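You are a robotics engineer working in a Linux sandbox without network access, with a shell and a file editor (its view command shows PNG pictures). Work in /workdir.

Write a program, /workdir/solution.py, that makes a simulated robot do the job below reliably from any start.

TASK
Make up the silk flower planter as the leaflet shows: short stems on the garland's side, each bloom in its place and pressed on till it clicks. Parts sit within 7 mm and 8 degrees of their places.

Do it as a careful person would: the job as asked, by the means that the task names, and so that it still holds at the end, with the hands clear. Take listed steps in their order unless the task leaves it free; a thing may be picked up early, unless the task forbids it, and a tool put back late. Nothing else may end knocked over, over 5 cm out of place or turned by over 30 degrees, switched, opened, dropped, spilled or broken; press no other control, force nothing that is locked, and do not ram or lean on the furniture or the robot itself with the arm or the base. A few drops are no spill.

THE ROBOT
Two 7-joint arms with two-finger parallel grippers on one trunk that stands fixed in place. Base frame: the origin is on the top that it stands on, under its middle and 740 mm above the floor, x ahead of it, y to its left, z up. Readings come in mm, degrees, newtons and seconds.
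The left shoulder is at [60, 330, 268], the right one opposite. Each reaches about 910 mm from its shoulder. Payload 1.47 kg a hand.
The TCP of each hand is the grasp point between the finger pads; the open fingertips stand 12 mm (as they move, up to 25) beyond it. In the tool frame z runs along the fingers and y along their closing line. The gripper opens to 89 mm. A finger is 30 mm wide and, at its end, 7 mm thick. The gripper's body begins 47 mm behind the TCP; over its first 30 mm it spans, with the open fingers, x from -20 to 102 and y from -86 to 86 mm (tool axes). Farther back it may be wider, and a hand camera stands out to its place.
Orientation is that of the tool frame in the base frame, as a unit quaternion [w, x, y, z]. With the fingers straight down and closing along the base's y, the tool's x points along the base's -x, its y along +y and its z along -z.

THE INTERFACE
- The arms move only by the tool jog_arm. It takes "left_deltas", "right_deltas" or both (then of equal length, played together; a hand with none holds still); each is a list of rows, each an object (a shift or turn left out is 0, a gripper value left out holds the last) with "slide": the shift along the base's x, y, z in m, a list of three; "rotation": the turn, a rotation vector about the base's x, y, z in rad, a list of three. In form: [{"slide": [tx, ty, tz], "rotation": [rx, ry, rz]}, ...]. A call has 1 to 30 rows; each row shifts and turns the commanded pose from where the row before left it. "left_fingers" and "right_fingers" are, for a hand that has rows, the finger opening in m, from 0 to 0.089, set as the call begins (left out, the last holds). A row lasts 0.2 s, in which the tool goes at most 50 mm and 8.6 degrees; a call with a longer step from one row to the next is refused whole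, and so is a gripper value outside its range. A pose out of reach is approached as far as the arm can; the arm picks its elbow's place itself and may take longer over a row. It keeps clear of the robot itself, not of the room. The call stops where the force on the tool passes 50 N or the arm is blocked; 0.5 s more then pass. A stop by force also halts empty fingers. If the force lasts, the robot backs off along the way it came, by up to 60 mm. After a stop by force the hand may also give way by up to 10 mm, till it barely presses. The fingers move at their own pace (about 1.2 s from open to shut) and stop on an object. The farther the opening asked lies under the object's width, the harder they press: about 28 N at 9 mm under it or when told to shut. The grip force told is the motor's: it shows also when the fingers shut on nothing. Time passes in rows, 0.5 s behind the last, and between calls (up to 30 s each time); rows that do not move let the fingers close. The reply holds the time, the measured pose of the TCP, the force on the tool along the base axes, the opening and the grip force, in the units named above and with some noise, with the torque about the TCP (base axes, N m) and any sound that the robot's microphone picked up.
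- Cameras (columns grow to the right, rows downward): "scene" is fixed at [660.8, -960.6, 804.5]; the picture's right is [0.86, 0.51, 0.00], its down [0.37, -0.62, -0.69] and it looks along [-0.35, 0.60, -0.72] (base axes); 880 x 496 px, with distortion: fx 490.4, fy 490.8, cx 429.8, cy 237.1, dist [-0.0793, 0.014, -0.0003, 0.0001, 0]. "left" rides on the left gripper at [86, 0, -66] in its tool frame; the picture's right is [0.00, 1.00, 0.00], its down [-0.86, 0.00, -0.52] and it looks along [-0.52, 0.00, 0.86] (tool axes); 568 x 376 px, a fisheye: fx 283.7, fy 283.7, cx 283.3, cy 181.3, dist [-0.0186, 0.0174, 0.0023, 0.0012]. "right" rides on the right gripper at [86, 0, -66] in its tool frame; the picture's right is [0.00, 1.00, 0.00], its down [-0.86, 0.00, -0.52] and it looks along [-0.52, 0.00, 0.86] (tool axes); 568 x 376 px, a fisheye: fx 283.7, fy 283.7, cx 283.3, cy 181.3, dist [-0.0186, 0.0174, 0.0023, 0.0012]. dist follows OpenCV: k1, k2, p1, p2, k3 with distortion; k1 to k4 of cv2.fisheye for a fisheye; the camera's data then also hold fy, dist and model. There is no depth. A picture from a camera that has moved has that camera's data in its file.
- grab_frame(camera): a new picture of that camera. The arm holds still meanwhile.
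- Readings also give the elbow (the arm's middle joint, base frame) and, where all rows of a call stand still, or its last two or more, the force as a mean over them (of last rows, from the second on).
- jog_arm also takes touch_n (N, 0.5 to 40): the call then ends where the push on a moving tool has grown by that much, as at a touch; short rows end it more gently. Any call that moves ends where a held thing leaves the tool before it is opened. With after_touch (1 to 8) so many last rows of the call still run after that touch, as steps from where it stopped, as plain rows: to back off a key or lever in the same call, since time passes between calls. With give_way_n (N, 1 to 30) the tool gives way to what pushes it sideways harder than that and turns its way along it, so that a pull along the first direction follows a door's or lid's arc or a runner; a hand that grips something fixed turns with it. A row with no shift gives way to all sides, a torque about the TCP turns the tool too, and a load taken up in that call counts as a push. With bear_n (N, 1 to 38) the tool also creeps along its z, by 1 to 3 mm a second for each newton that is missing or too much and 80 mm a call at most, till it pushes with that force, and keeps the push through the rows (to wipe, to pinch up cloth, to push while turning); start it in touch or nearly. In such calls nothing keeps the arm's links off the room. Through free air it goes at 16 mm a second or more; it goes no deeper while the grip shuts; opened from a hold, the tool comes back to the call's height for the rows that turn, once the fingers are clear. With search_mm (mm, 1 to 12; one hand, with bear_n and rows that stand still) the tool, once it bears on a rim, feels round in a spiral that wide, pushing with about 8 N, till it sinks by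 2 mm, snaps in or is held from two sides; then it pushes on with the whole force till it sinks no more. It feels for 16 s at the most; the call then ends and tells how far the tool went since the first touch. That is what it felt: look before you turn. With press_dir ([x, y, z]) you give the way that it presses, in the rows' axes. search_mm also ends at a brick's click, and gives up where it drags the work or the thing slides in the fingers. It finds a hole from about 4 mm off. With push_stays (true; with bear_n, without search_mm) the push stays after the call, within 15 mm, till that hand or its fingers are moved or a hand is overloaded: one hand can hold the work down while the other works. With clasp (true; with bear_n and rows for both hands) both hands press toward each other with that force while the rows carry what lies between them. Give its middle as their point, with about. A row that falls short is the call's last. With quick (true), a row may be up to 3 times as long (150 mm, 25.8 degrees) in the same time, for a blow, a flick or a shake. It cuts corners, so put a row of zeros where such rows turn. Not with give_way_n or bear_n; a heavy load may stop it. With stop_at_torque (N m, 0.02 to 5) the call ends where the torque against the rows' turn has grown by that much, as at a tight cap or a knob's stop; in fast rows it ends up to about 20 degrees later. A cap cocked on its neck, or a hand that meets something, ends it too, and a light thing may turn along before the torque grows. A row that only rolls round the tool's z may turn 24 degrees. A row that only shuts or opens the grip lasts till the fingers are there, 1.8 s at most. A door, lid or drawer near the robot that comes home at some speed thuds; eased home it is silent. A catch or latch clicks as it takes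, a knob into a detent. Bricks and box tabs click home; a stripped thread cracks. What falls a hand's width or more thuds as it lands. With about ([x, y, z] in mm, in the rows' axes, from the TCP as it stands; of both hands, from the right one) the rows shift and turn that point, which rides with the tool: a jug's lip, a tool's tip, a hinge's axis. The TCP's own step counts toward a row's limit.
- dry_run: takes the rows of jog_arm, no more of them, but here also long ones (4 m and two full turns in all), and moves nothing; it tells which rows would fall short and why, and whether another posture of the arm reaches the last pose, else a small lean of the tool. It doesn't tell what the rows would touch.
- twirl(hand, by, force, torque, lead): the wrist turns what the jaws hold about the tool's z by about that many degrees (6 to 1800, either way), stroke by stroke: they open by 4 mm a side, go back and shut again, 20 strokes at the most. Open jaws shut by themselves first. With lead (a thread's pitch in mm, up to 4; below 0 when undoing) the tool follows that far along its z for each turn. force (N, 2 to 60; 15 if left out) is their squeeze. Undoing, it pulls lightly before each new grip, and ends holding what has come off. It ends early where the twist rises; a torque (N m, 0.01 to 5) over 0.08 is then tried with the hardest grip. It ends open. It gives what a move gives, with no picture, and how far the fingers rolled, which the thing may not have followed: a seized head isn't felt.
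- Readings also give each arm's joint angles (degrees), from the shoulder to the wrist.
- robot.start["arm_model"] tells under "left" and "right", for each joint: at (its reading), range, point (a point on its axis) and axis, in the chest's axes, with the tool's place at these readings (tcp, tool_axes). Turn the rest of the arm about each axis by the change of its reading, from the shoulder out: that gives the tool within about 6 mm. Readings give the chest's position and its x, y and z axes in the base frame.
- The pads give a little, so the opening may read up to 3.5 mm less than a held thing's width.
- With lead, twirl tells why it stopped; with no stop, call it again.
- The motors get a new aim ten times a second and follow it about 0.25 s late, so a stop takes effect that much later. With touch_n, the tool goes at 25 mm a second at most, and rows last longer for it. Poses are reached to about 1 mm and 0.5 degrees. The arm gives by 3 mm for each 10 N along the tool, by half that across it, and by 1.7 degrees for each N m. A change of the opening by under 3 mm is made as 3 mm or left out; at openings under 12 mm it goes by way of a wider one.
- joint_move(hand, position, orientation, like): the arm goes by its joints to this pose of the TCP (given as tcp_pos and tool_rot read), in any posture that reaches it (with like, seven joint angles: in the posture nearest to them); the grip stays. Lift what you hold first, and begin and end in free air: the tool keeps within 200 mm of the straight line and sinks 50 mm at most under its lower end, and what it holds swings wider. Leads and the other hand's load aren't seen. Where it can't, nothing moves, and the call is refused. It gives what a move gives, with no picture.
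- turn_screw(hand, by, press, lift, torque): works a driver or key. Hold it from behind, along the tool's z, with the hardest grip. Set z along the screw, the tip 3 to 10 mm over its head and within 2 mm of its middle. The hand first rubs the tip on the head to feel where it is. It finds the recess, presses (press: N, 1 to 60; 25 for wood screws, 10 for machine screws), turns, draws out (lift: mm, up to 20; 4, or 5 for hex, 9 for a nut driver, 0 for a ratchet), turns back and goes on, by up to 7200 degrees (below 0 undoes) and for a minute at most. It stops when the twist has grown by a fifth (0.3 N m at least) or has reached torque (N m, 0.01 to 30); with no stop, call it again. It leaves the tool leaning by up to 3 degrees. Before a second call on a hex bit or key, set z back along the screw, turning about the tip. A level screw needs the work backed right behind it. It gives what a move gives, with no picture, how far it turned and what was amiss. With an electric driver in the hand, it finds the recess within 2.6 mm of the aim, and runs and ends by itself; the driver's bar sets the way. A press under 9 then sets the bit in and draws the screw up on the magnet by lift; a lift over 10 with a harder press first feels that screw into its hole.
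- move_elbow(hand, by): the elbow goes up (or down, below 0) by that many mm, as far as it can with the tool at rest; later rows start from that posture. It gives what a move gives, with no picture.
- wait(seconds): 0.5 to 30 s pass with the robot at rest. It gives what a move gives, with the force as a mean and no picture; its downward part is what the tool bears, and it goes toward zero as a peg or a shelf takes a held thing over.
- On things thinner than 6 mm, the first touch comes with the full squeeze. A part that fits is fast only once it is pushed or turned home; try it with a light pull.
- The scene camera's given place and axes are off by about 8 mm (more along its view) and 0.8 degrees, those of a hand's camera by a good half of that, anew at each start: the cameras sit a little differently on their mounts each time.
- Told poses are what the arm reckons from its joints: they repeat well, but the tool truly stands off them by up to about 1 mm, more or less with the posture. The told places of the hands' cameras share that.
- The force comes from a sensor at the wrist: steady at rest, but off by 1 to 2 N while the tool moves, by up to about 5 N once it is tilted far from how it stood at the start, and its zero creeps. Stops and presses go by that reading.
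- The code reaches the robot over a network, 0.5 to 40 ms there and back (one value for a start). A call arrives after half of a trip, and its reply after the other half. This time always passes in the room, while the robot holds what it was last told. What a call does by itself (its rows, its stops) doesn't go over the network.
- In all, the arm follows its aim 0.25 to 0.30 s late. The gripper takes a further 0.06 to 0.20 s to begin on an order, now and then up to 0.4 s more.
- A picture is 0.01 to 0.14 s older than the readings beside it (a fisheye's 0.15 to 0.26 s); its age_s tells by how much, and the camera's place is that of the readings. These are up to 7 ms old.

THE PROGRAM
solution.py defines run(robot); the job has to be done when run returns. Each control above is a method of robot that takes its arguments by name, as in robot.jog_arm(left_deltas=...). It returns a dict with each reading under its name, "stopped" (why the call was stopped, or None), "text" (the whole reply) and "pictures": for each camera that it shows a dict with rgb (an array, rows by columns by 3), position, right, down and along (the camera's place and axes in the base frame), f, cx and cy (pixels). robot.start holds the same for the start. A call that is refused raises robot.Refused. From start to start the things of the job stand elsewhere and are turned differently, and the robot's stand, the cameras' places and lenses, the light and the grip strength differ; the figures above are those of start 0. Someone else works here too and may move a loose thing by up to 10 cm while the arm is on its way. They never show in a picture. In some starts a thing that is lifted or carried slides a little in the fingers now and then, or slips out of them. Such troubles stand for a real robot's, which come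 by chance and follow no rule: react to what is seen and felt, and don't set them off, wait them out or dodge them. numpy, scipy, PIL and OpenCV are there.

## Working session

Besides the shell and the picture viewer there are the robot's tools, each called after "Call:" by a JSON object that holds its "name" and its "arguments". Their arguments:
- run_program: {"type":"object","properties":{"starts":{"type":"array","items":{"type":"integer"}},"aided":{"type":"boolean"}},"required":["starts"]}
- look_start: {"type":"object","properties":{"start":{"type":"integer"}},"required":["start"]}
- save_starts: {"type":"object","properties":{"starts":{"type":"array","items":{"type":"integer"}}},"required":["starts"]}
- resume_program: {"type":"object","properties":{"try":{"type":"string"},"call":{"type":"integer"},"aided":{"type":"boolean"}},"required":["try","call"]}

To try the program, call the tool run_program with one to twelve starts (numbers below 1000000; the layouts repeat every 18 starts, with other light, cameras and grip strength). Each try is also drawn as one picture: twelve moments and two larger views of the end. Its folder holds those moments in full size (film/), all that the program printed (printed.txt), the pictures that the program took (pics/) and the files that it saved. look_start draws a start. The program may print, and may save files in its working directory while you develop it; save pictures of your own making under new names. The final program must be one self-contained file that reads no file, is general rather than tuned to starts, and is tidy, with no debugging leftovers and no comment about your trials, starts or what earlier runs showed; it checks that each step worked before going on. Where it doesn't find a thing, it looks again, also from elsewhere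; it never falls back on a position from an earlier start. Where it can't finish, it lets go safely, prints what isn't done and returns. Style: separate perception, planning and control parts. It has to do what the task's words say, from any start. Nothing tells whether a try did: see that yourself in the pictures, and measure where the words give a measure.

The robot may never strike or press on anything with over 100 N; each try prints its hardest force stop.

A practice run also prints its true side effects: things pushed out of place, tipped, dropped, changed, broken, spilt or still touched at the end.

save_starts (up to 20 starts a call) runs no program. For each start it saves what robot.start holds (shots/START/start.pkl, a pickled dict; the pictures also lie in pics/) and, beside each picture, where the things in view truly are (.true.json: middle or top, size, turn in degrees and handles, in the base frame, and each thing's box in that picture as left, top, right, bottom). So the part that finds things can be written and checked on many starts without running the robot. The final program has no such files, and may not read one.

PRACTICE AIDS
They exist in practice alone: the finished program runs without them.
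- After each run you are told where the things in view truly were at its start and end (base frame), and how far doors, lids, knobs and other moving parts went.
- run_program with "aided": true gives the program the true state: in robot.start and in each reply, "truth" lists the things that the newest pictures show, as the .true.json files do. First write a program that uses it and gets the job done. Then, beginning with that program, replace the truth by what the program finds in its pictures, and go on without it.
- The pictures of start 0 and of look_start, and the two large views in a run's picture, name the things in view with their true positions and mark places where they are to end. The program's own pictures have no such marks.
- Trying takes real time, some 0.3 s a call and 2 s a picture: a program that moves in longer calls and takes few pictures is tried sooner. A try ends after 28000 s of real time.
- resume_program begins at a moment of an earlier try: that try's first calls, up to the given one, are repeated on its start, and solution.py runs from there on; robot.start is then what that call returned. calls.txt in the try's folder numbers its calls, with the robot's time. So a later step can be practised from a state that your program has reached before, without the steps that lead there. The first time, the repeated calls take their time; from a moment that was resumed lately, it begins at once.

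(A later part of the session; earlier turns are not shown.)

```bash
cd /workdir && wc -l src/*.py && cat build.sh && cat src/s_job.py
```

```text
   125 src/a_head.py
   286 src/b_kit.py
   179 src/c_view.py
   297 src/d_fit.py
   228 src/e_find.py
   197 src/f_scene.py
    71 src/k_kin.py
    47 src/l_body.py
   101 src/m_world.py
   126 src/n_route.py
    91 src/o_look.py
   437 src/p_grasp.py
   151 src/r_rig.py
   468 src/s_job.py
  2804 total
#!/bin/bash
cd /workdir; cat "$@" > solution.py; python3 -m py_compile solution.py
SAFE_HEIGHT, SURVEY_HEIGHT = 313.0, 425.0
HEXAGONS = np.vstack([np.zeros(3), heading(np.array([0, 180, 60, 240, 120, 300])),
                      1.73 * heading(np.array([30, 210, 330, 150, 90, 270])), 2 * heading(np.array([0, 180]))])


class Job:
    """The leaflet's steps. One hand works while the other waits; after any trouble the table is looked over anew."""
    MOST_TROUBLES, MOST_MOVES = 14, 60

    def __init__(self, robot):
        self.rig = Rig(robot)
        self.scene = self.hand = self.hold = self.taken = None
        self.surveyed, self.way_back, self.misses = False, [], []
        self.calibrated, self.refined = set(), set()

    # ---- The whole job

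    def run(self):
        troubles, in_doubt = 0, True
        for _ in range(self.MOST_MOVES):
            try:
                if in_doubt:
                    self.recover()
                    self.survey()
                    self.put_loads_aside()
                    in_doubt = False
                if self.scene.open_steps():
                    self.advance()
                else:
                    self.check_result()
                    break
            except (Trouble, self.rig.robot.Refused) as trouble:
                print(f"Trouble: {trouble}.")
                in_doubt, troubles = True, troubles + 1
                if troubles > self.MOST_TROUBLES:
                    break
        self.finish()

    def advance(self):
        """Do the next thing that the leaflet asks for, or prepare it."""
        scene, step = self.scene, self.scene.open_steps()[0]
        if scene.seated and not scene.garland_known:
            return self.find_garland()
        for hole, _ in scene.mounted:
            if hole in scene.unchecked:
                return self.check_stem(hole)
        if scene.seated and not scene.mounted:
            for hand in (other(self.hand), self.hand):
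                self.refine_camera(hand)
        shoulder = self.rig.arms[self.nearest_hand()].shoulder
        hole = max(step, key=lambda hole: norm(scene.place(hole, step[hole]).middle - shoulder))
        plan = self.pick(self.planner().next_move(step[hole], scene.place(hole, step[hole])))
        if plan is None:
            return
        if not plan.mounting:
            self.set_down([plan.place])
        elif step[hole] == "holder":
            self.seat_holder(plan)
        elif step[hole] in STEM_LENGTH:
            self.plant_stem(plan, hole)
        else:
            self.press_bloom(plan, hole)

    def check_result(self):
        """Look the finished planter over from both ends of its front."""
        self.use(self.nearest_hand())
        middle = self.scene.holder.pose.out((0, 0, 150))
        views = self.inspect(middle, 270, 45, bearing(self.scene.holder.pose.R[:, 1]))
        for key in self.scene.mounted:
            if presence(self.scene.standing(*key), views, self.scene.walls()) < 0:
                raise Trouble(f"{name(self.scene.mounted[key])} is not at hole {key[0]}")

    def finish(self):
        try:
            self.recover()
            self.put_loads_aside()
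            if self.hand:
                self.park(self.hand)
        except (Trouble, self.rig.robot.Refused) as trouble:
            print(f"The hand stays where it is: {trouble}.")
        steps = self.scene.open_steps() if self.scene else STEPS
        print("Not done: " + ", ".join(kind for step in steps for kind in step.values()) if steps else "The planter is made up.")

    def recover(self):
        """Open fingers that have lost their load, and draw back into free air."""
        rig = self.rig
        for hand, load in rig.held().items():
            if not rig.grips(hand, load.kind):
                rig.loads[hand] = None
                rig.fingers(hand, self.hold.opening)
        while self.way_back:
            rig.feel(self.hand, self.way_back.pop(), 15.0)

    def put_loads_aside(self):
        for hand in self.rig.held():
            self.use(hand)
            self.set_down(resting_places(self.scene, self.taken, self.rig.arms[hand].shoulder))

    # ---- Arms

    def room(self):
        if self.surveyed:
            return self.scene.room() + [TABLE_TOP]
        return [self.scene.table.wall(), TABLE_TOP, Unexplored(self.scene.table, [arm.shoulder for arm in self.rig.arms.values()])]

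    def space(self):
        return self.rig.space(self.hand, self.room())

    def nearest_hand(self):
        table = self.scene.table
        work = self.scene.crates["planter"].middle if "planter" in self.scene.crates else table.frame.out([*(table.low + table.high) / 2, 0])
        return min(HANDS, key=lambda hand: norm(self.rig.arms[hand].shoulder - work))

    def planner(self):
        """A planner that counts on the working arm making way for the other."""
        rig, stations = self.rig, {}
        for hand in (self.nearest_hand(), other(self.nearest_hand())):
            rest = rig.solids(other(hand))[:None if hand == self.hand else 1]
            stations[hand] = Space(rig.arms[hand], hand_spheres(50), [], CAMERA_POLE + rest), rig.joints(hand)
        return Planner(self.scene, stations, self.misses)

    def park(self, hand):
        table, space = self.scene.table, self.rig.space(hand, self.room())
        middle = table.frame.into(self.rig.arms[self.nearest_hand()].shoulder)[0]
        work = Box(table.frame, (middle - 420, table.low[1] + 140, 0), (middle + 420, table.high[1] - 150, 600))
        self.rig.travel(space, parking(space, self.rig.joints(hand), work))

    def use(self, hand):
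        if hand != self.hand:
            self.hand = hand
            self.park(other(hand))

    # ---- Looking

    def go_to_any(self, space, poses, costs, near=None):
        """Go to the handiest of the poses that the arm can get to, in a posture like the one given. False if to none."""
        here = self.rig.joints(space.arm.hand) if near is None else near
        for _ in range(3):
            found = poses and best_posture(space, here, poses, costs)
            if not found:
                break
            try:
                self.rig.travel(space, found[1])
                return True
            except NoWay:
                costs = costs + [300 * (norm(pose.p - poses[found[0]].p) < 90) for pose in poses]
        return False

    def look_at(self, target, distance, slant, bearings, near=None):
        """Close pictures of a point, one for each yaw and side of it that the hand can get to."""
        views = []
        for yaw, side in bearings:
            if self.go_to_any(self.space(), *viewpoints(target, distance, slant, yaw, side, views, self.scene.room()), near):
                views.append(self.rig.photo(self.hand))
        return views

    def inspect(self, target, distance, slant, yaw, near=None):
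        """Close pictures of a point from either side of a yaw."""
        views = self.look_at(target, distance, slant, [(yaw, -1), (yaw, 1)], near)
        if not views:
            raise Trouble("no free place is found to look from")
        return views

    def survey(self):
        """Look the table over from above, with more pictures and with the other hand as long as something is missing."""
        rig = self.rig
        overview = rig.photo("scene")
        if self.scene is None:
            feet = [Turned(level(arm.shoulder), UP, [(0, 75), (300, 75)]) for arm in rig.arms.values()]
            self.scene = Scene(find_table(overview), CAMERA_POLE + feet)
        scene = self.scene
        held = list(rig.held().values())
        height = SURVEY_HEIGHT + 70 * len(held)
        for hand in HANDS:
            self.rise(hand, height + 15)
        self.surveyed, views = False, []
        coverage = Coverage(spots_to_survey(overview, scene.table, [arm.shoulder for arm in rig.arms.values()]), height)
        near = self.nearest_hand()
        for hand, most in ((near, 9), (other(near), 4), (near, 6), (other(near), 5)):
            self.use(hand)
            views += self.sweep(coverage, most)
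            if hand not in self.calibrated:
                views += self.calibrate(views)
            scene.take_stock([view for view in views if any(view.camera is rig.cameras[known] for known in self.calibrated)])
            if not scene.unseen(held):
                break
            coverage.wanted += 1
        needed = ["holder", "planter"] + [kind for step in scene.open_steps()[:1] for kind in step.values()]
        if any(kind not in [thing.kind for thing in [*scene.crates.values(), *scene.loose, *held]] for kind in needed):
            raise Trouble("not found: " + ", ".join(scene.unseen(held)))
        self.surveyed = True

    def rise(self, hand, height):
        """Bring a hand up over whatever may stand on the table."""
        rig = self.rig
        space = rig.space(hand, (self.scene.room() if self.scene.crates else [self.scene.table.wall()]) + [TABLE_TOP])
        pose = rig.pose(hand)
        lack = SAFE_HEIGHT - (pose.out(space.tool_spheres[:, :3])[:, 2] - space.tool_spheres[:, 3]).min()
        if lack > 0 and lack < 60 and follow(space, rig.joints(hand), [pose.shifted(lack * UP)]) is not None:
            rig.glide(hand, pose.shifted(lack * UP))
        elif lack > 0:
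            poses = [looking(level(pose.p) + shift + height * UP, 0, 25, yaw) for yaw in range(0, 360, 45) for shift in 90 * HEXAGONS[:7]]
            self.go_to_any(space, poses, np.zeros(len(poses)))

    def sweep(self, coverage, most):
        rig, hand = self.rig, self.hand
        if not rig.loads[hand]:
            rig.fingers(hand, WIDE_OPEN)
        views = [rig.photo(hand)]
        coverage.add(views[0])
        while len(views) <= most and self.go_to_any(self.space(), *coverage.viewpoints(views[0])):
            views.append(rig.photo(hand))
            coverage.add(views[-1])
        return views

    def calibrate(self, views):
        """Learn how the hand's camera sits from pictures of the holder's holes; returns the pictures taken for it."""
        camera = self.rig.cameras[self.hand]
        for view in views:
            view.renew()
        floor = PLANTER_FLOOR if self.scene.seated else 0.0
        holder = self.scene.holder if self.surveyed else find_crate("holder", views, self.scene.table, floor=floor, least=0.5)
        if holder is None:
            return []
        top, yaw = holder.pose.out((0, 0, SIZES["holder"][2])), bearing(holder.pose.R[:, 1])
        close = self.look_at(top, 210 if self.surveyed else 330, 20, [(yaw + turned, 0) for turned in (0, 120, 240)])
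        own = [view for view in views if view.camera is camera] + close
        for reach in (18, 5):
            holder, count = fit_holes(holder, own, [camera], reach)
            for view in own:
                view.renew()
        if count >= 8:
            self.calibrated.add(self.hand)
        if self.surveyed:
            self.scene.confirm(close, top)
        return close

    def refine_camera(self, hand):
        """Calibrate from close by, once, if that hand can get there."""
        if hand not in self.refined and norm(level(self.scene.holder.middle - self.rig.arms[hand].shoulder)) < 820:
            self.use(hand)
            self.calibrate(self.scene.views)
            self.refined.add(hand)

    def find_garland(self):
        self.use(self.nearest_hand())
        planter, views = self.scene.crates["planter"], []
        shoulder = self.rig.arms[self.hand].shoulder
        for side, along in itertools.product((1, -1), (0, 1)):
            inward = planter.pose.R[:, 1] * np.sign(planter.pose.R[:, 1] @ (planter.middle - shoulder)) * side
            views += self.look_at(planter.middle - 38 * inward, 210, 52, [(bearing(inward), along)])
            self.scene.confirm(views[-1:], planter.middle)
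            self.scene.turn_to_garland(views)
            if self.scene.garland_known:
                return
        raise Trouble("the garland is not seen on either side")

    # ---- Picking

    def pick(self, plan):
        """Look closely at the thing, plan anew, and take it up. Returns the plan that is followed, if one is left."""
        rig, scene, hand = self.rig, self.scene, plan.hand
        self.refine_camera(hand)
        self.use(hand)
        views = self.inspect(plan.thing.middle, 200, self.slant_for(plan.thing), yaw_of(plan.pick.goal), near=plan.pick.posture)
        scene.confirm(views, plan.thing.middle)
        thing = scene.restudy(plan.thing, views)
        if thing.kind in BLOOMS and 20 < thing.lean < 160:
            thing = scene.restudy(thing, views + self.inspect(thing.middle, 200, 55, bearing(thing.axis)))
        plan = self.planner().transfer(hand, thing, plan.place, plan.mounting)
        if plan is None:
            return None
        self.hold, self.taken, visit = plan.hold, thing, plan.pick
        self.misses.append(visit.goal)
        rig.fingers(hand, self.hold.opening)
        rig.travel(self.space(), visit.posture)
        view = rig.photo(hand)
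        scene.confirm([view], thing.middle)
        self.way_back = [visit.aside]
        self.grip(visit.goal, thing)
        rig.loads[hand] = thing.placed(rig.pose(hand).inverse())
        scene.remove(thing)
        self.way_back = [visit.aloft, visit.above]
        self.withdraw()
        if not rig.grips(hand, thing.kind):
            raise Trouble(f"{name(thing)} did not come along")
        self.misses.pop()
        return plan

    @staticmethod
    def slant_for(thing):
        return 20 if thing.kind == "holder" else 55 if thing.kind in BLOOMS or thing.lean < 45 else 28

    def grip(self, goal, thing):
        rig, hand = self.rig, self.hand
        short = rig.feel(hand, goal, 5.0, creep=8)
        if short > 3.5 or rig.pose(hand).gap(goal)[0] > 4.5:
            raise Trouble(f"the fingers came to a stop {short:.0f} mm short of {name(thing)}")
        if rig.state["stopped"]:
            rig.shift(hand, 1.5 * UP)
        width = rig.fingers(hand, self.hold.squeeze)
        if not rig.grips(hand, thing.kind):
            rig.fingers(hand, self.hold.opening)
            raise Trouble(f"the fingers closed to {width:.0f} mm on {name(thing)}")

    def withdraw(self):
        while self.way_back:
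            self.rig.glide(self.hand, self.way_back.pop(), touch=12.0)

    # ---- Putting

    def check_load(self, view):
        """Take in how the load lies in the fingers now."""
        rig, hand = self.rig, self.hand
        if not rig.grips(hand, rig.loads[hand].kind):
            raise Trouble(f"{name(rig.loads[hand])} is no longer in the hand")
        rig.loads[hand] = study_load(rig.loads[hand], view) or rig.loads[hand]
        self.hold = replace(self.hold, load=rig.loads[hand])

    def bring(self, places):
        """Carry the load to just above the first of the places that the arm can reach.

        Returns that place, the visit, and a picture from there."""
        rig, hand = self.rig, self.hand
        for place in places:
            space = self.space()
            visit = best_visit(space, rig.joints(hand), put_visits(self.scene.room(), self.hold, place), picking=False)
            if visit:
                rig.travel(space, visit.posture)
                self.way_back = [visit.aloft]
                rig.glide(hand, visit.above)
                view = rig.photo(hand)
                self.check_load(view)
                self.scene.confirm([view], place.middle)
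                return place, visit, view
        raise Trouble(f"{name(rig.loads[hand])} can't be brought to its place as it is held")

    def aim(self, visit, place):
        """The tool pose, like the visit's, at which the load as it lies now is let go at the place."""
        held = self.rig.loads[self.hand].placed(visit.goal)
        goal = held.motion_to(drop_point(self.hold, place)) * visit.goal
        distance, angle = goal.gap(visit.goal)
        if distance > 14 or angle > 10:
            raise Trouble(f"{name(place)} has shifted in the hand")
        return goal

    def let_go(self, visit):
        rig, hand = self.rig, self.hand
        rig.fingers(hand, self.hold.opening)
        rig.loads[hand] = None
        self.way_back = [rig.pose(hand).shifted(visit.aside.p - visit.goal.p)]
        self.withdraw()

    def probe(self, goal, depth, spacing, touch):
        """Lower the load past a rim that lies so far above the goal. Where it meets the rim, try beside.

        Returns the goal as far aside as it went in."""
        rig, hand = self.rig, self.hand
        for offset in spacing * HEXAGONS @ turn(UP, yaw_of(goal)).T:
            aim = goal.shifted(offset)
            rig.glide(hand, aim.shifted((depth + 4) * UP))
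            if rig.feel(hand, aim.shifted((depth - 7) * UP), touch, creep=11) < 2.5:
                return aim
            rig.shift(hand, (aim.p[2] + depth + 4 - rig.pose(hand).p[2]) * UP)
        raise Trouble(f"{name(rig.loads[hand])} does not go in")

    def sink(self, goal, touch, leeway):
        """Lower the load to the goal or till it bears, which must be within the leeway."""
        short = self.rig.feel(self.hand, goal, touch, creep=8)
        if short > leeway:
            raise Trouble(f"{name(self.rig.loads[self.hand])} sticks {short:.0f} mm above its place")

    def seat_holder(self, plan):
        scene, planter = self.scene, self.scene.crates["planter"]
        views = self.inspect(planter.middle + 26 * UP, 250, 25, yaw_of(plan.put.goal), near=plan.put.posture)
        scene.confirm(views, planter.middle)
        self.check_load(views[-1])
        scene.add(fit_rim(planter, views))
        place, visit, _ = self.bring([scene.place(None, "holder")])
        goal = self.enter_planter(self.aim(visit, place), place)
        self.sink(goal.shifted(-1.5 * UP), 8.0, 5.0)
        holder = self.rig.loads[self.hand].placed(self.rig.pose(self.hand)).pose
        scene.add(Crate("planter", upright(level(holder.p), bearing(holder.R[:, 0]))))
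        scene.add(scene.place(None, "holder"))
        self.let_go(visit)

    def enter_planter(self, goal, place):
        """Dip a corner of the holder in, bring it up against the end wall and then the side wall, and level it.

        Returns the goal as far aside as the walls turned out to be."""
        rig, hand = self.rig, self.hand
        entry = best_entry(rig.space(hand, self.room(), hand_spheres(rig.opening(hand))), rig.joints(hand), goal, place)
        leans, offset, stroke = entry.leans(), entry.first_offset(), entry.STANDOFF + entry.PLAY + 2.5
        rig.glide(hand, entry.pose(leans[0], offset + (entry.DIP + 6) * UP))
        self.sink(entry.pose(leans[0], offset), 4.0, 2.5)
        for wall, lean, then in zip((entry.end, entry.side), leans, leans[1:]):
            short = rig.feel(hand, entry.pose(lean, offset + stroke * wall), 4.0, creep=stroke)
            offset = offset + (stroke - short + entry.DIP * (lean @ UP) @ wall - entry.PLAY) * wall
            rig.glide(hand, entry.pose(then, offset))
        return goal.shifted(level(offset))

    def plant_stem(self, plan, hole):
        scene, kind = self.scene, plan.thing.kind
        top = scene.holder.pose.out(HOLES[hole])
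        views = self.inspect(top, 200, 28, yaw_of(plan.put.goal), near=plan.put.posture)
        scene.confirm(views, top)
        self.check_load(views[-1])
        scene.restudy_holder(views)
        place, visit, _ = self.bring([scene.place(hole, kind)])
        goal, depth = self.aim(visit, place), sunk(drop_point(self.hold, place))
        scene.unchecked.add(hole)
        self.sink(self.probe(goal, depth, 3.5, 3.5), 4.0, max(depth - 14, 3))
        scene.mount(hole, place)
        self.let_go(visit)

    def check_stem(self, hole):
        """See whether a stem has sunk to the bottom of its hole."""
        place = self.scene.place(hole, stem_for(hole))
        self.scene.check_hole(hole, self.inspect(place.at(place.length - 45), 190, 60, yaw_of(self.rig.pose(self.hand))))

    def press_bloom(self, plan, hole):
        rig, scene, hand, kind = self.rig, self.scene, self.hand, plan.thing.kind
        tip = scene.standing(hole, stem_for(hole)).tip
        views = self.inspect(tip - 15 * UP, 170, 58, yaw_of(plan.put.goal), near=plan.put.posture)
        scene.confirm(views, tip)
        self.check_load(views[-1])
        scene.restudy_stem(hole, views)
        _, visit, view = self.bring([scene.place(hole, kind)])
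        scene.restudy_stem(hole, views + [view.bare()] * 3)
        place = scene.place(hole, kind)
        idle = rig.force(hand)
        self.press(self.probe(self.aim(visit, place), sunk(place), 2.5, 3.0), idle)
        scene.mount(hole, place)
        self.let_go(visit)

    def press(self, goal, idle):
        """Push the bloom straight down, bit by bit, till it clicks; then take the push off."""
        rig, hand = self.rig, self.hand
        start = asked = rig.pose(hand).p
        try:
            while not rig.heard("snap"):
                here = rig.pose(hand).p
                if norm(rig.force(hand) - idle) > 42 or here[2] < goal.p[2] - 9:
                    raise Trouble(f"{name(rig.loads[hand])} does not click")
                step = 0.7 * level(start - here) - 1.2 * UP
                rig.shift(hand, step)
                asked = asked + step
        finally:
            if not rig.state["stopped"]:
                rig.shift(hand, rig.pose(hand).p - asked)

    def set_down(self, places):
        """Put the load on the table. One that meets it early, as it lies askew in the fingers, is pressed level."""
        place, visit, _ = self.bring(places)
        goal = self.aim(visit, place).shifted(-1.0 * UP)
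        if self.rig.feel(self.hand, goal, 3.5, creep=8) > 8:
            self.rig.feel(self.hand, goal, 8.0, creep=8)
        self.scene.add(place)
        self.let_go(visit)


def yaw_of(tool):
    """The way that the hand's camera faces, seen from above."""
    return bearing(tool.R[:, 1]) - 90


def run(robot):
    Job(robot).run()
```

```bash
cd /workdir && cat src/p_grasp.py
```

```text
@dataclass
class Hold:
    """A way to grip: the thing as it then lies in the tool frame, the opening to come with and the one to ask."""
    load: object
    opening: float
    squeeze: float
    cost: float

    def tool_poses(self, thing):
        own = self.load.frames()[0].inverse()
        return [frame * own for frame in thing.frames()]

    def reach_down(self):
        """How much of a stem stands out beyond the fingers, toward its foot."""
        return ((np.array([(x, 0, fingertip(7)) for x in (-FINGER_HALF_WIDTH, FINGER_HALF_WIDTH)]) - self.load.foot)
                @ self.load.axis).min()


def holder_holds(holder, mounting):
    """The holder hangs by the middle of its upper edges, with the tool upright or slanted along it.

    To be mounted, it must be held by its top."""
    families = []
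    rolls = [roll for roll in ((0,) if mounting else (0, 90, -90, 180)) if abs(abs(roll) - holder.lean) < 70]
    for roll, slant in itertools.product(rolls, (0, -13, 13, -25, 25)):
        width, height = np.roll(SIZES["holder"][1:], roll // 90)
        axes = turn((0, 1, 0), slant + 180)
        corner = np.array([-FINGER_HALF_WIDTH * np.sign(axes[0, 2] * abs(slant)), 0, fingertip(width)])
        families.append([])
        for depth, play in itertools.product((24, 13.5), (20, 12)):
            top = Pose(corner * [0.3, 1, 1] + (depth + 0.7 * corner[0] * axes[0, 2]) * axes[:, 2], axes)
            load = Crate("holder", top * Pose(-(height + SIZES["holder"][2]) / 2 * UP)).rolled(roll)
            families[-1].append(Hold(load, width + play, width - 10, abs(slant) + 20 - play + 2.5 * (24 - depth)))
    return families


def stem_holds(stem, mounting):
    """Stems are held in a corner of the pads, under the leaves or else over them. Above 0, the slant turns the foot
    toward the camera. The bite is how far the corner reaches past the stem. A standing stem turns its leaves aside."""
    slants = (45, 55, 36, 65) if mounting else (90, -90, 70, -115, 45, -135)
    bites = (10, 8, 6, 4.5, 3.3) if mounting else (10, 8, 6, 4.5, 3.3, 2.4)
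    spans = {52: 0, 108: 70} if stem.kind == "short" else {76: 0, 64: 8, 90: 12, 103: 25, **({} if mounting else {48: 40, 163: 70})}
    families, pads = [], hand_spheres(8)
    for top, slant in itertools.product(spans, slants):
        axis, inward = turn((0, 1, 0), slant) @ -UP, np.sign(slant) * turn((0, 1, 0), slant)[:, 0]
        corner = np.array([-FINGER_HALF_WIDTH * np.sign(inward[0] + 1e-9 * slant), 0, fingertip(7)])
        families.append([])
        for bite, opening in itertools.product(bites, (26, 17)):
            along = top - min(bite * abs(axis[2] / axis[0]), 14) if abs(slant) <= 90 else top - 22
            load = Part(stem.kind, corner + bite * inward - along * axis, axis)
            cost = spans[top] + 10 * slants.index(slant) + 200 / bite - 20 + 1.5 * (26 - opening)
            if stem.lean < 45 or clearance([load.leaves()], pads[:, :3], pads[:, 3]).min() > -3.5:
                families[-1].append(Hold(load, opening, 0, cost))
    return [family for family in families if family]


def bloom_holds(bloom, mounting):
    """Blooms are held by their waist near a corner of the pads, with the socket slanted toward the camera.

    One that is upside down is best held from far aside, so that it can be laid on its side. One that lies in a corner
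    may have to be taken askew, between its face and its socket."""
    families, leans = [], [(slant, 0) for slant in (30, 37, 22, 44, 12)]
    if bloom.overturned:
        leans = [] if mounting else [(slant, 0) for slant in (-141, 116, -146, 165, 145, -165)]
    elif not mounting:
        leans += [(slant, 0) for slant in (60, -15, 80, -40)]
        leans += list(itertools.product((15, 40, -20), (-50, 50))) * bool(bloom.lean > 25)
    for number, (slant, skew) in enumerate(leans):
        axis = turn((0, 1, 0), slant) @ turn((1, 0, 0), skew) @ -UP
        families.append([])
        for inset, opening in itertools.product((11, 7), (62, 53)):
            point = np.array([(inset - FINGER_HALF_WIDTH) * np.sign(slant), 0, fingertip(BLOOM_WIDTH) - inset])
            cost = 5 * number + abs(skew) + 3 * (11 - inset) + 1.5 * (62 - opening)
            families[-1].append(Hold(Part(bloom.kind, point - BLOOM_WAIST * axis, axis), opening, 33, cost))
    return families


def holds(thing, mounting):
    """Families of holds that turn the arm alike, the best first."""
    families = (holder_holds if thing.kind == "holder" else stem_holds if thing.is_stem else bloom_holds)(thing, mounting)
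    return sorted((sorted(family, key=lambda hold: hold.cost) for family in families), key=lambda family: family[0].cost)


@dataclass
class Visit:
    """Straight moves at a thing or its place. The open fingers go between goal and aside; the load goes between
    goal, above and aloft. The posture is that in which the arm begins them."""
    goal: Pose
    aside: Pose
    above: Pose
    aloft: Pose
    cost: float
    posture: np.ndarray = None

    def path(self, picking):
        return [self.aside, self.goal, self.above, self.aloft][::1 if picking else -1]


@dataclass
class Transfer:
    hand: str
    hold: Hold
    thing: object
    place: object
    pick: Visit
    put: Visit
    mounting: bool

    @property
    def grip_cost(self):
        return self.hold.cost + self.pick.cost

    @property
    def cost(self):
        return self.grip_cost + self.put.cost


HOVER = 65.0
LEAST_GAP, TIGHT_GAP, GOOD_GAP, TABLE_GAP = 1.0, 3.0, 12.0, 1.2


def grasp_gaps(room, centres, radii):
    """Like clearance, but foliage counts as a tight fit even some way into it."""
    leaves = clearance([solid for solid in room if isinstance(solid, Foliage)], centres, radii)
    rest = clearance([solid for solid in room if not isinstance(solid, Foliage)], centres, radii)
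    return np.minimum(rest, np.maximum(leaves, TIGHT_GAP + 0.25 * (leaves - TIGHT_GAP)))


def sweep(room, spheres, poses, shifts):
    """For straight ways that begin at the poses, the gap of each sphere at each step."""
    centres = carried(spheres, np.array([pose.R for pose in poses]), np.array([pose.p for pose in poses]))
    return grasp_gaps(room, centres + np.multiply.outer(np.linspace(0, 1, 6), shifts)[:, :, None], spheres[:, 3])


def tightness(gaps):
    """The cost of sweeps; infinite where they come too near."""
    each = gaps.min(0)
    least = each.min(1)
    costs = 1.5 * norm(np.maximum(GOOD_GAP - each, 0)) + 25 * np.maximum(TIGHT_GAP - least, 0)
    return np.where(least > LEAST_GAP, costs, np.inf)


def ways_out(room, spheres, poses, ways):
    """For each pose, the shift along the best of its ways that leads into free air, and its cost."""
    shifts = HOVER * unit([np.broadcast_to(way, (len(poses), 3)) for way in ways])
    sweeps = [sweep(room, spheres, poses, shift) for shift in shifts]
    costs = np.array([tightness(gaps) + 2 * np.maximum(TRAVEL_GAP - gaps[-1].min(1), 0) + 2 * k for k, gaps in enumerate(sweeps)])
    return shifts[costs.argmin(0), np.arange(len(poses))], costs.min(0)


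def free_goals(room, spheres, goals):
    centres = carried(spheres, np.array([goal.R for goal in goals]), np.array([goal.p for goal in goals]))
    above = np.flatnonzero((centres[..., 2] - spheres[:, 3]).min(1) > TABLE_GAP)
    return [goals[k] for k, gap in zip(above, grasp_gaps(room, centres[above], spheres[:, 3]).min(1)) if gap > LEAST_GAP]


def visits(room, hold, thing, rise):
    """The visits at which the gripper stays clear of the room (less the table). The load is free so high above.

    A stem may graze what it lies against."""
    spheres = hand_spheres(hold.opening)
    goals = free_goals(room + KEEP_OUT, spheres, hold.tool_poses(thing))
    if not goals:
        return []
    back, aboves = -np.array([goal.R[:, 2] for goal in goals]), [goal.shifted(rise * UP) for goal in goals]
    if thing.kind in STEM_LENGTH:
        ways = [level(back), level(back) + 0.2 * UP] if thing.lean < 45 else [UP, back + UP]
    elif thing.kind in BLOOMS:
        ways = [back, thing.axis if thing.lean < 60 else UP, level(back) + 0.3 * UP]
    else:
        ways = [[UP - goal.R[2, 1] * goal.R[:, 1] for goal in goals]]
    asides, open_costs = ways_out(room + KEEP_OUT, spheres, goals, ways)
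    load, at_rest = hold.load.spheres(), thing.spheres()
    load[:, 3] -= np.maximum(TIGHT_GAP - clearance(room, at_rest[:, :3], at_rest[:, 3]), 0) * (thing.kind in STEM_LENGTH)
    loaded = np.vstack([hand_spheres(hold.squeeze + 9), load])
    alofts, load_costs = ways_out(room, loaded, aboves, [UP, back + UP, level(back) + 0.3 * UP])
    costs = open_costs + 0.5 * load_costs
    if thing.kind in STEM_LENGTH and thing.lean > 45:
        costs += 60 * np.abs([goal.R[2, 1] for goal in goals])
    return [Visit(goal, goal.shifted(aside), above, above.shifted(aloft), cost)
            for goal, aside, above, aloft, cost in zip(goals, asides, aboves, alofts, costs) if np.isfinite(cost)]


def best_visit(space, here, options, picking):
    """The visit that the arm can make most easily, with its posture; None if it can make none."""
    if not options:
        return None
    options = sorted(options, key=lambda visit: visit.cost)[::len(options) // 25 + 1]
    index, q, slack = postures(space, [visit.path(picking)[0] for visit in options], max(16, 300 // len(options)), here)
    costs = np.array([options[k].cost for k in index]) + 0.5 * strain(q) + 0.08 * effort(q, here) + np.maximum(15 - slack, 0)
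    for k in np.argsort(costs)[:24]:
        if follow(space, q[k], options[index[k]].path(picking)[1:]) is not None:
            return replace(options[index[k]], cost=costs[k], posture=q[k])
    return None


def sunk(thing):
    """How far a thing has to rise to be out of the planter or a hole, or off a stem's pin."""
    if thing.kind == "holder":
        return max(SIZES["planter"][2] - thing.box.bounds[0][2], 15.0)
    if thing.kind in STEM_LENGTH:
        tops = np.array([SIZES["block"][2], SIZES["holder"][2] + PLANTER_FLOOR]) - thing.foot[2]
        return tops[int(thing.foot[2] > 15)] if thing.lean < 45 else 20.0
    return PIN + 1


def drop_point(hold, place):
    """Where the load is let go. What goes into something goes as far down as the fingers allow, and sinks the rest.
    What is to come to rest on another side is turned far enough to tip the rest of the way."""
    if place.kind in BLOOMS:
        if place.lean < 45 or place.overturned:
            return place
        return place.placed(Pose().turned(turn(np.cross(UP, place.axis), 76 - place.lean), place.middle).shifted(5.5 * UP))
    if place.kind in STEM_LENGTH and place.lean < 45:
        return place.placed(Pose(max(HOLE_DEPTH + 3.5 - hold.reach_down(), 0) * UP))
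    if place.kind == "holder" and abs(place.pose.R[2] @ hold.load.pose.R[2]) < 0.5:
        corners, along = place.box.corners(), place.pose.R[:, 0]
        return place.placed(Pose().turned(turn(along, 31), corners[np.argmin(corners @ (np.cross(UP, along) + UP))]))
    spheres, floor = hand_spheres(hold.opening), SIZES["planter"][2] if place.kind == "holder" and place.seated else 0.0
    lowest = max((pose.out(spheres[:, :3])[:, 2] - spheres[:, 3]).min() for pose in hold.tool_poses(place))
    return place.placed(Pose(max(floor + 2.5 - lowest, 0.5) * UP))


def put_visits(room, hold, place):
    drop = drop_point(hold, place)
    return visits(room, hold, drop, sunk(drop) + 14)


def wary(visit, misses):
    """The visit, at a higher cost if grips like its own have failed."""
    alike = sum(np.all(np.array(visit.goal.gap(miss)) < (7, 20)) for miss in misses)
    return replace(visit, cost=visit.cost + 45 * alike)


def plan_transfer(space, here, room, thing, place, mounting, misses):
    """The best way for this arm to take the thing to the place; None if there is none."""
    best = None
    for family in holds(thing, mounting):
        if best and family[0].cost > best.cost - 25:
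            break
        options = []
        for hold in family:
            if len(options) == 3:
                break
            picks = [wary(visit, misses) for visit in visits(room, hold, thing, sunk(thing) + 14)]
            puts = put_visits(room, hold, place) if picks else []
            if puts:
                options.append((hold.cost + min(v.cost for v in picks) + min(v.cost for v in puts), hold, picks, puts))
        for _, hold, picks, puts in sorted(options, key=lambda option: option[0])[:2]:
            pick = best_visit(space.opened(hold.opening), here, picks, picking=True)
            put = pick and best_visit(space.opened(hold.opening), pick.posture, puts, picking=False)
            if put:
                plan = Transfer(space.arm.hand, hold, thing, place, pick, put, mounting)
                best = min(best or plan, plan, key=lambda plan: plan.cost)
                break
    return best


@dataclass
class Entry:
    """The holder leaning into the planter by one corner, which lies toward its end and its side."""
    goal: Pose
    corner: np.ndarray
    end: np.ndarray
    side: np.ndarray
    DIP, PLAY, STANDOFF = 7.0, 2.0, 5.0

    def leans(self):
        """Corner down, long edge down, and level."""
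        roll = turn(np.cross(UP, self.side), 12)
        return turn(np.cross(UP, self.end), 4) @ roll, roll, np.eye(3)

    def first_offset(self):
        return (SIZES["planter"][2] - self.corner[2] - self.DIP) * UP - self.STANDOFF * (self.end + self.side)

    def pose(self, lean, offset):
        return self.goal.turned(lean, self.corner).shifted(offset)


def best_entry(space, here, goal, holder):
    """The corner that leaves the gripper most room; the goal is the tool's pose when the holder is where it is let go."""
    options = []
    for signs in itertools.product((1, -1), repeat=2):
        corner = holder.pose.out(np.array([*signs, 0]) * SIZES["holder"] / 2)
        entry = Entry(goal, corner, *(sign * axis for sign, axis in zip(signs, holder.pose.R.T)))
        pose = entry.pose(entry.leans()[0], entry.first_offset())
        path = follow(space, here, [pose])
        if path is not None:
            options.append((space.tool_gap(pose.p[None], pose.R[None])[0] - 0.1 * strain(path[-1])[0], entry))
    if not options:
        raise Trouble("the arm can't lean the holder into the planter")
    return max(options, key=lambda option: option[0])[1]


def covering(thing, parts):
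    """The stems that lie across a thing."""
    if thing.kind == "holder":
        return [part for part in parts if thing.box.distance(part.probes() - 12 * UP).min() < 0]
    line = thing.at(np.linspace(0, thing.length, 40))
    above = []
    for stem in parts:
        if stem is not thing and stem.is_stem:
            points = stem.at(np.linspace(0, stem.length, 60))
            over = (cdist(level(line), level(points)) < (5 if thing.is_stem else 18)) & (points[:, 2] > line[:, 2:] + 2)
            above += [stem] * bool(over.any())
    return above


def resting_leans(thing):
    """How a thing may be set down, the best first: an overturned one is righted in steps, or else moved as it is."""
    if thing.kind == "holder":
        return [90 * (thing.lean > 135)]
    if thing.is_stem:
        return [90]
    return [ON_ITS_SIDE, UPSIDE_DOWN] if thing.overturned else [UPRIGHT] + [ON_ITS_SIDE] * bool(thing.lean > 25)


def resting_ways(kind, lean, spot, outward):
    """The ways in which a thing can rest at a spot, each with its cost for an arm that comes along this bearing."""
    ways = []
    for yaw in range(-180, 180, 45):
        if kind == "holder":
            crate = Crate(kind, upright(spot, outward + yaw)).rolled(lean)
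            ways.append((RANDOM.uniform(0, 20), crate.placed(Pose(-crate.box.bounds[0][2] * UP))))
        elif kind in STEM_LENGTH:
            axis = unit(heading(outward + 180 + yaw) + 18 / (STEM_LENGTH[kind] - 42) * UP)
            ways.append((0.2 * max(abs(yaw) - 60, 0), Part(kind, spot - level(axis) * STEM_LENGTH[kind] / 2 + 3 * UP, axis)))
        elif lean == ON_ITS_SIDE or not yaw:
            axis = turn(heading(outward + 90 + yaw), lean) @ UP
            ways.append((RANDOM.uniform(0, 20) + 0.1 * abs(yaw), Part(kind, spot + BLOOM_RESTS[lean] * UP - BLOOM_WAIST * axis, axis)))
    return ways


def resting_places(scene, thing, shoulder):
    """Places on bare table at which a thing could be set down, the handiest for an arm first."""
    spots = scene.table.points(45.0).reshape(-1, 3)
    spots = spots[scene.table.holds(spots, 110) & (np.abs(norm(spots - level(shoulder)) - 440) < 230) & (spots[:, 0] > 100)]
    room, places = scene.room([thing]) + scene.fixtures, []
    spots = spots[clearance(room, spots + 15 * UP, 0.0) > 40]
    costs = (0.1 * np.abs(norm(spots - level(shoulder)) - 470) + 0.08 * norm(spots - thing.middle)
             - 0.3 * clearance(room, spots + 15 * UP, 70.0))
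    for lean, count in zip(resting_leans(thing), (8, 4)):
        options = [(cost + more, place) for cost, spot in zip(costs, spots)
                   for more, place in resting_ways(thing.kind, lean, spot, bearing(spot - shoulder))]
        chosen = []
        for _, place in sorted(options, key=lambda option: option[0]):
            spheres = place.spheres()
            if clearance(room, spheres[:, :3], spheres[:, 3]).min() > 28 and all(norm(place.middle - seen.middle) > 40 for seen in chosen):
                bare, pale = votes(shown(scene.views, level(spheres[:, :3]), scene.walls()), TABLE, PALE)
                chosen += [place] * bool((bare > pale).mean() > 0.9)
                if len(chosen) == count:
                    break
        places += chosen
    return places


class Planner:
    """Chooses the arm, the thing and the way. The stations map each hand, the likelier first, to its space and joints;
    the misses are the tool poses of grips that have failed."""
    EASY, HARD = 85.0, 150.0

    def __init__(self, scene, stations, misses):
        self.scene, self.stations, self.misses = scene, stations, misses

    def transfer(self, hand, thing, place, mounting, without=()):
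        room = self.scene.room([thing, *without])
        space, here = self.stations[hand]
        if norm([thing.middle, place.middle] - space.arm.shoulder).max() > 950:
            return None
        return plan_transfer(space.among(room + [TABLE_TOP]), here, room, thing, place, mounting, self.misses)

    def direct(self, things, place, without=()):
        """The best way to bring one of the things to the place. A change of arms counts against it."""
        best, least = None, np.inf
        for number, hand in enumerate(self.stations):
            for thing in things if least > self.EASY + 40 * number else []:
                plan = self.transfer(hand, thing, place, True, without)
                if plan and plan.cost + 35 * number < least:
                    best, least = plan, plan.cost + 35 * number
                if least < self.EASY:
                    break
        return best

    def aside(self, thing, place=None):
        """A way to set a thing down where it is free, and from where it can be brought to the place, if one is given."""
        shoulders = [space.arm.shoulder for space, _ in self.stations.values()]
        shoulder = min(shoulders, key=lambda p: norm(p - (place or thing).middle))
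        for spot in resting_places(self.scene, thing, shoulder):
            plans = [plan for hand in self.stations if (plan := self.transfer(hand, thing, spot, False))]
            onward = plans and place and self.direct([spot], place, [thing])
            if plans and (not place or onward and onward.grip_cost < self.EASY):
                return min(plans, key=lambda plan: plan.cost)
        return None

    def can_take(self, thing, without=()):
        room = self.scene.room([thing, *without])
        for family in holds(thing, False):
            options = [visit for hold in family[-3:] for visit in visits(room, hold, thing, sunk(thing) + 14)]
            if any(best_visit(space.among(room + [TABLE_TOP]), here, options, picking=True) for space, here in self.stations.values()):
                return True
        return False

    def blockers(self, thing):
        """The parts that keep a thing from being taken, the worst first."""
        gaps = {part: cdist(part.probes(), thing.probes()).min() for part in self.scene.loose if part is not thing}
        near = [part for part in sorted(gaps, key=gaps.get)[:3] if gaps[part] < 120]
        if self.can_take(thing) or not self.can_take(thing, near):
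            return []
        return sorted(near, key=lambda part: not self.can_take(thing, [part]))

    def next_move(self, kind, place):
        """A transfer to the place or else one that prepares it: of a part to a handier spot, or out of the way.

        None if there is none."""
        loose = self.scene.loose
        for part in loose:
            if min(solid.distance(part.probes()).min() for solid in place.solids() if not isinstance(solid, Foliage)) < 4:
                return part.kind == kind and self.direct([part], place) or self.aside(part)
        things = [self.scene.holder] if kind == "holder" else [part for part in loose if part.kind == kind]
        free = [thing for thing in things if not covering(thing, loose)]
        plan = self.direct(free, place)
        if plan and (plan.cost < self.HARD or plan.grip_cost < self.EASY):
            return plan
        for thing in free:
            detour = self.aside(thing, place)
            if detour and (not plan or detour.pick.cost < plan.pick.cost - 15):
                return detour
        if plan:
            return plan
        for thing in things:
            for part in covering(thing, loose) or self.blockers(thing) + [thing]:
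                detour = not covering(part, loose) and self.aside(part)
                if detour:
                    return detour
        return None
```

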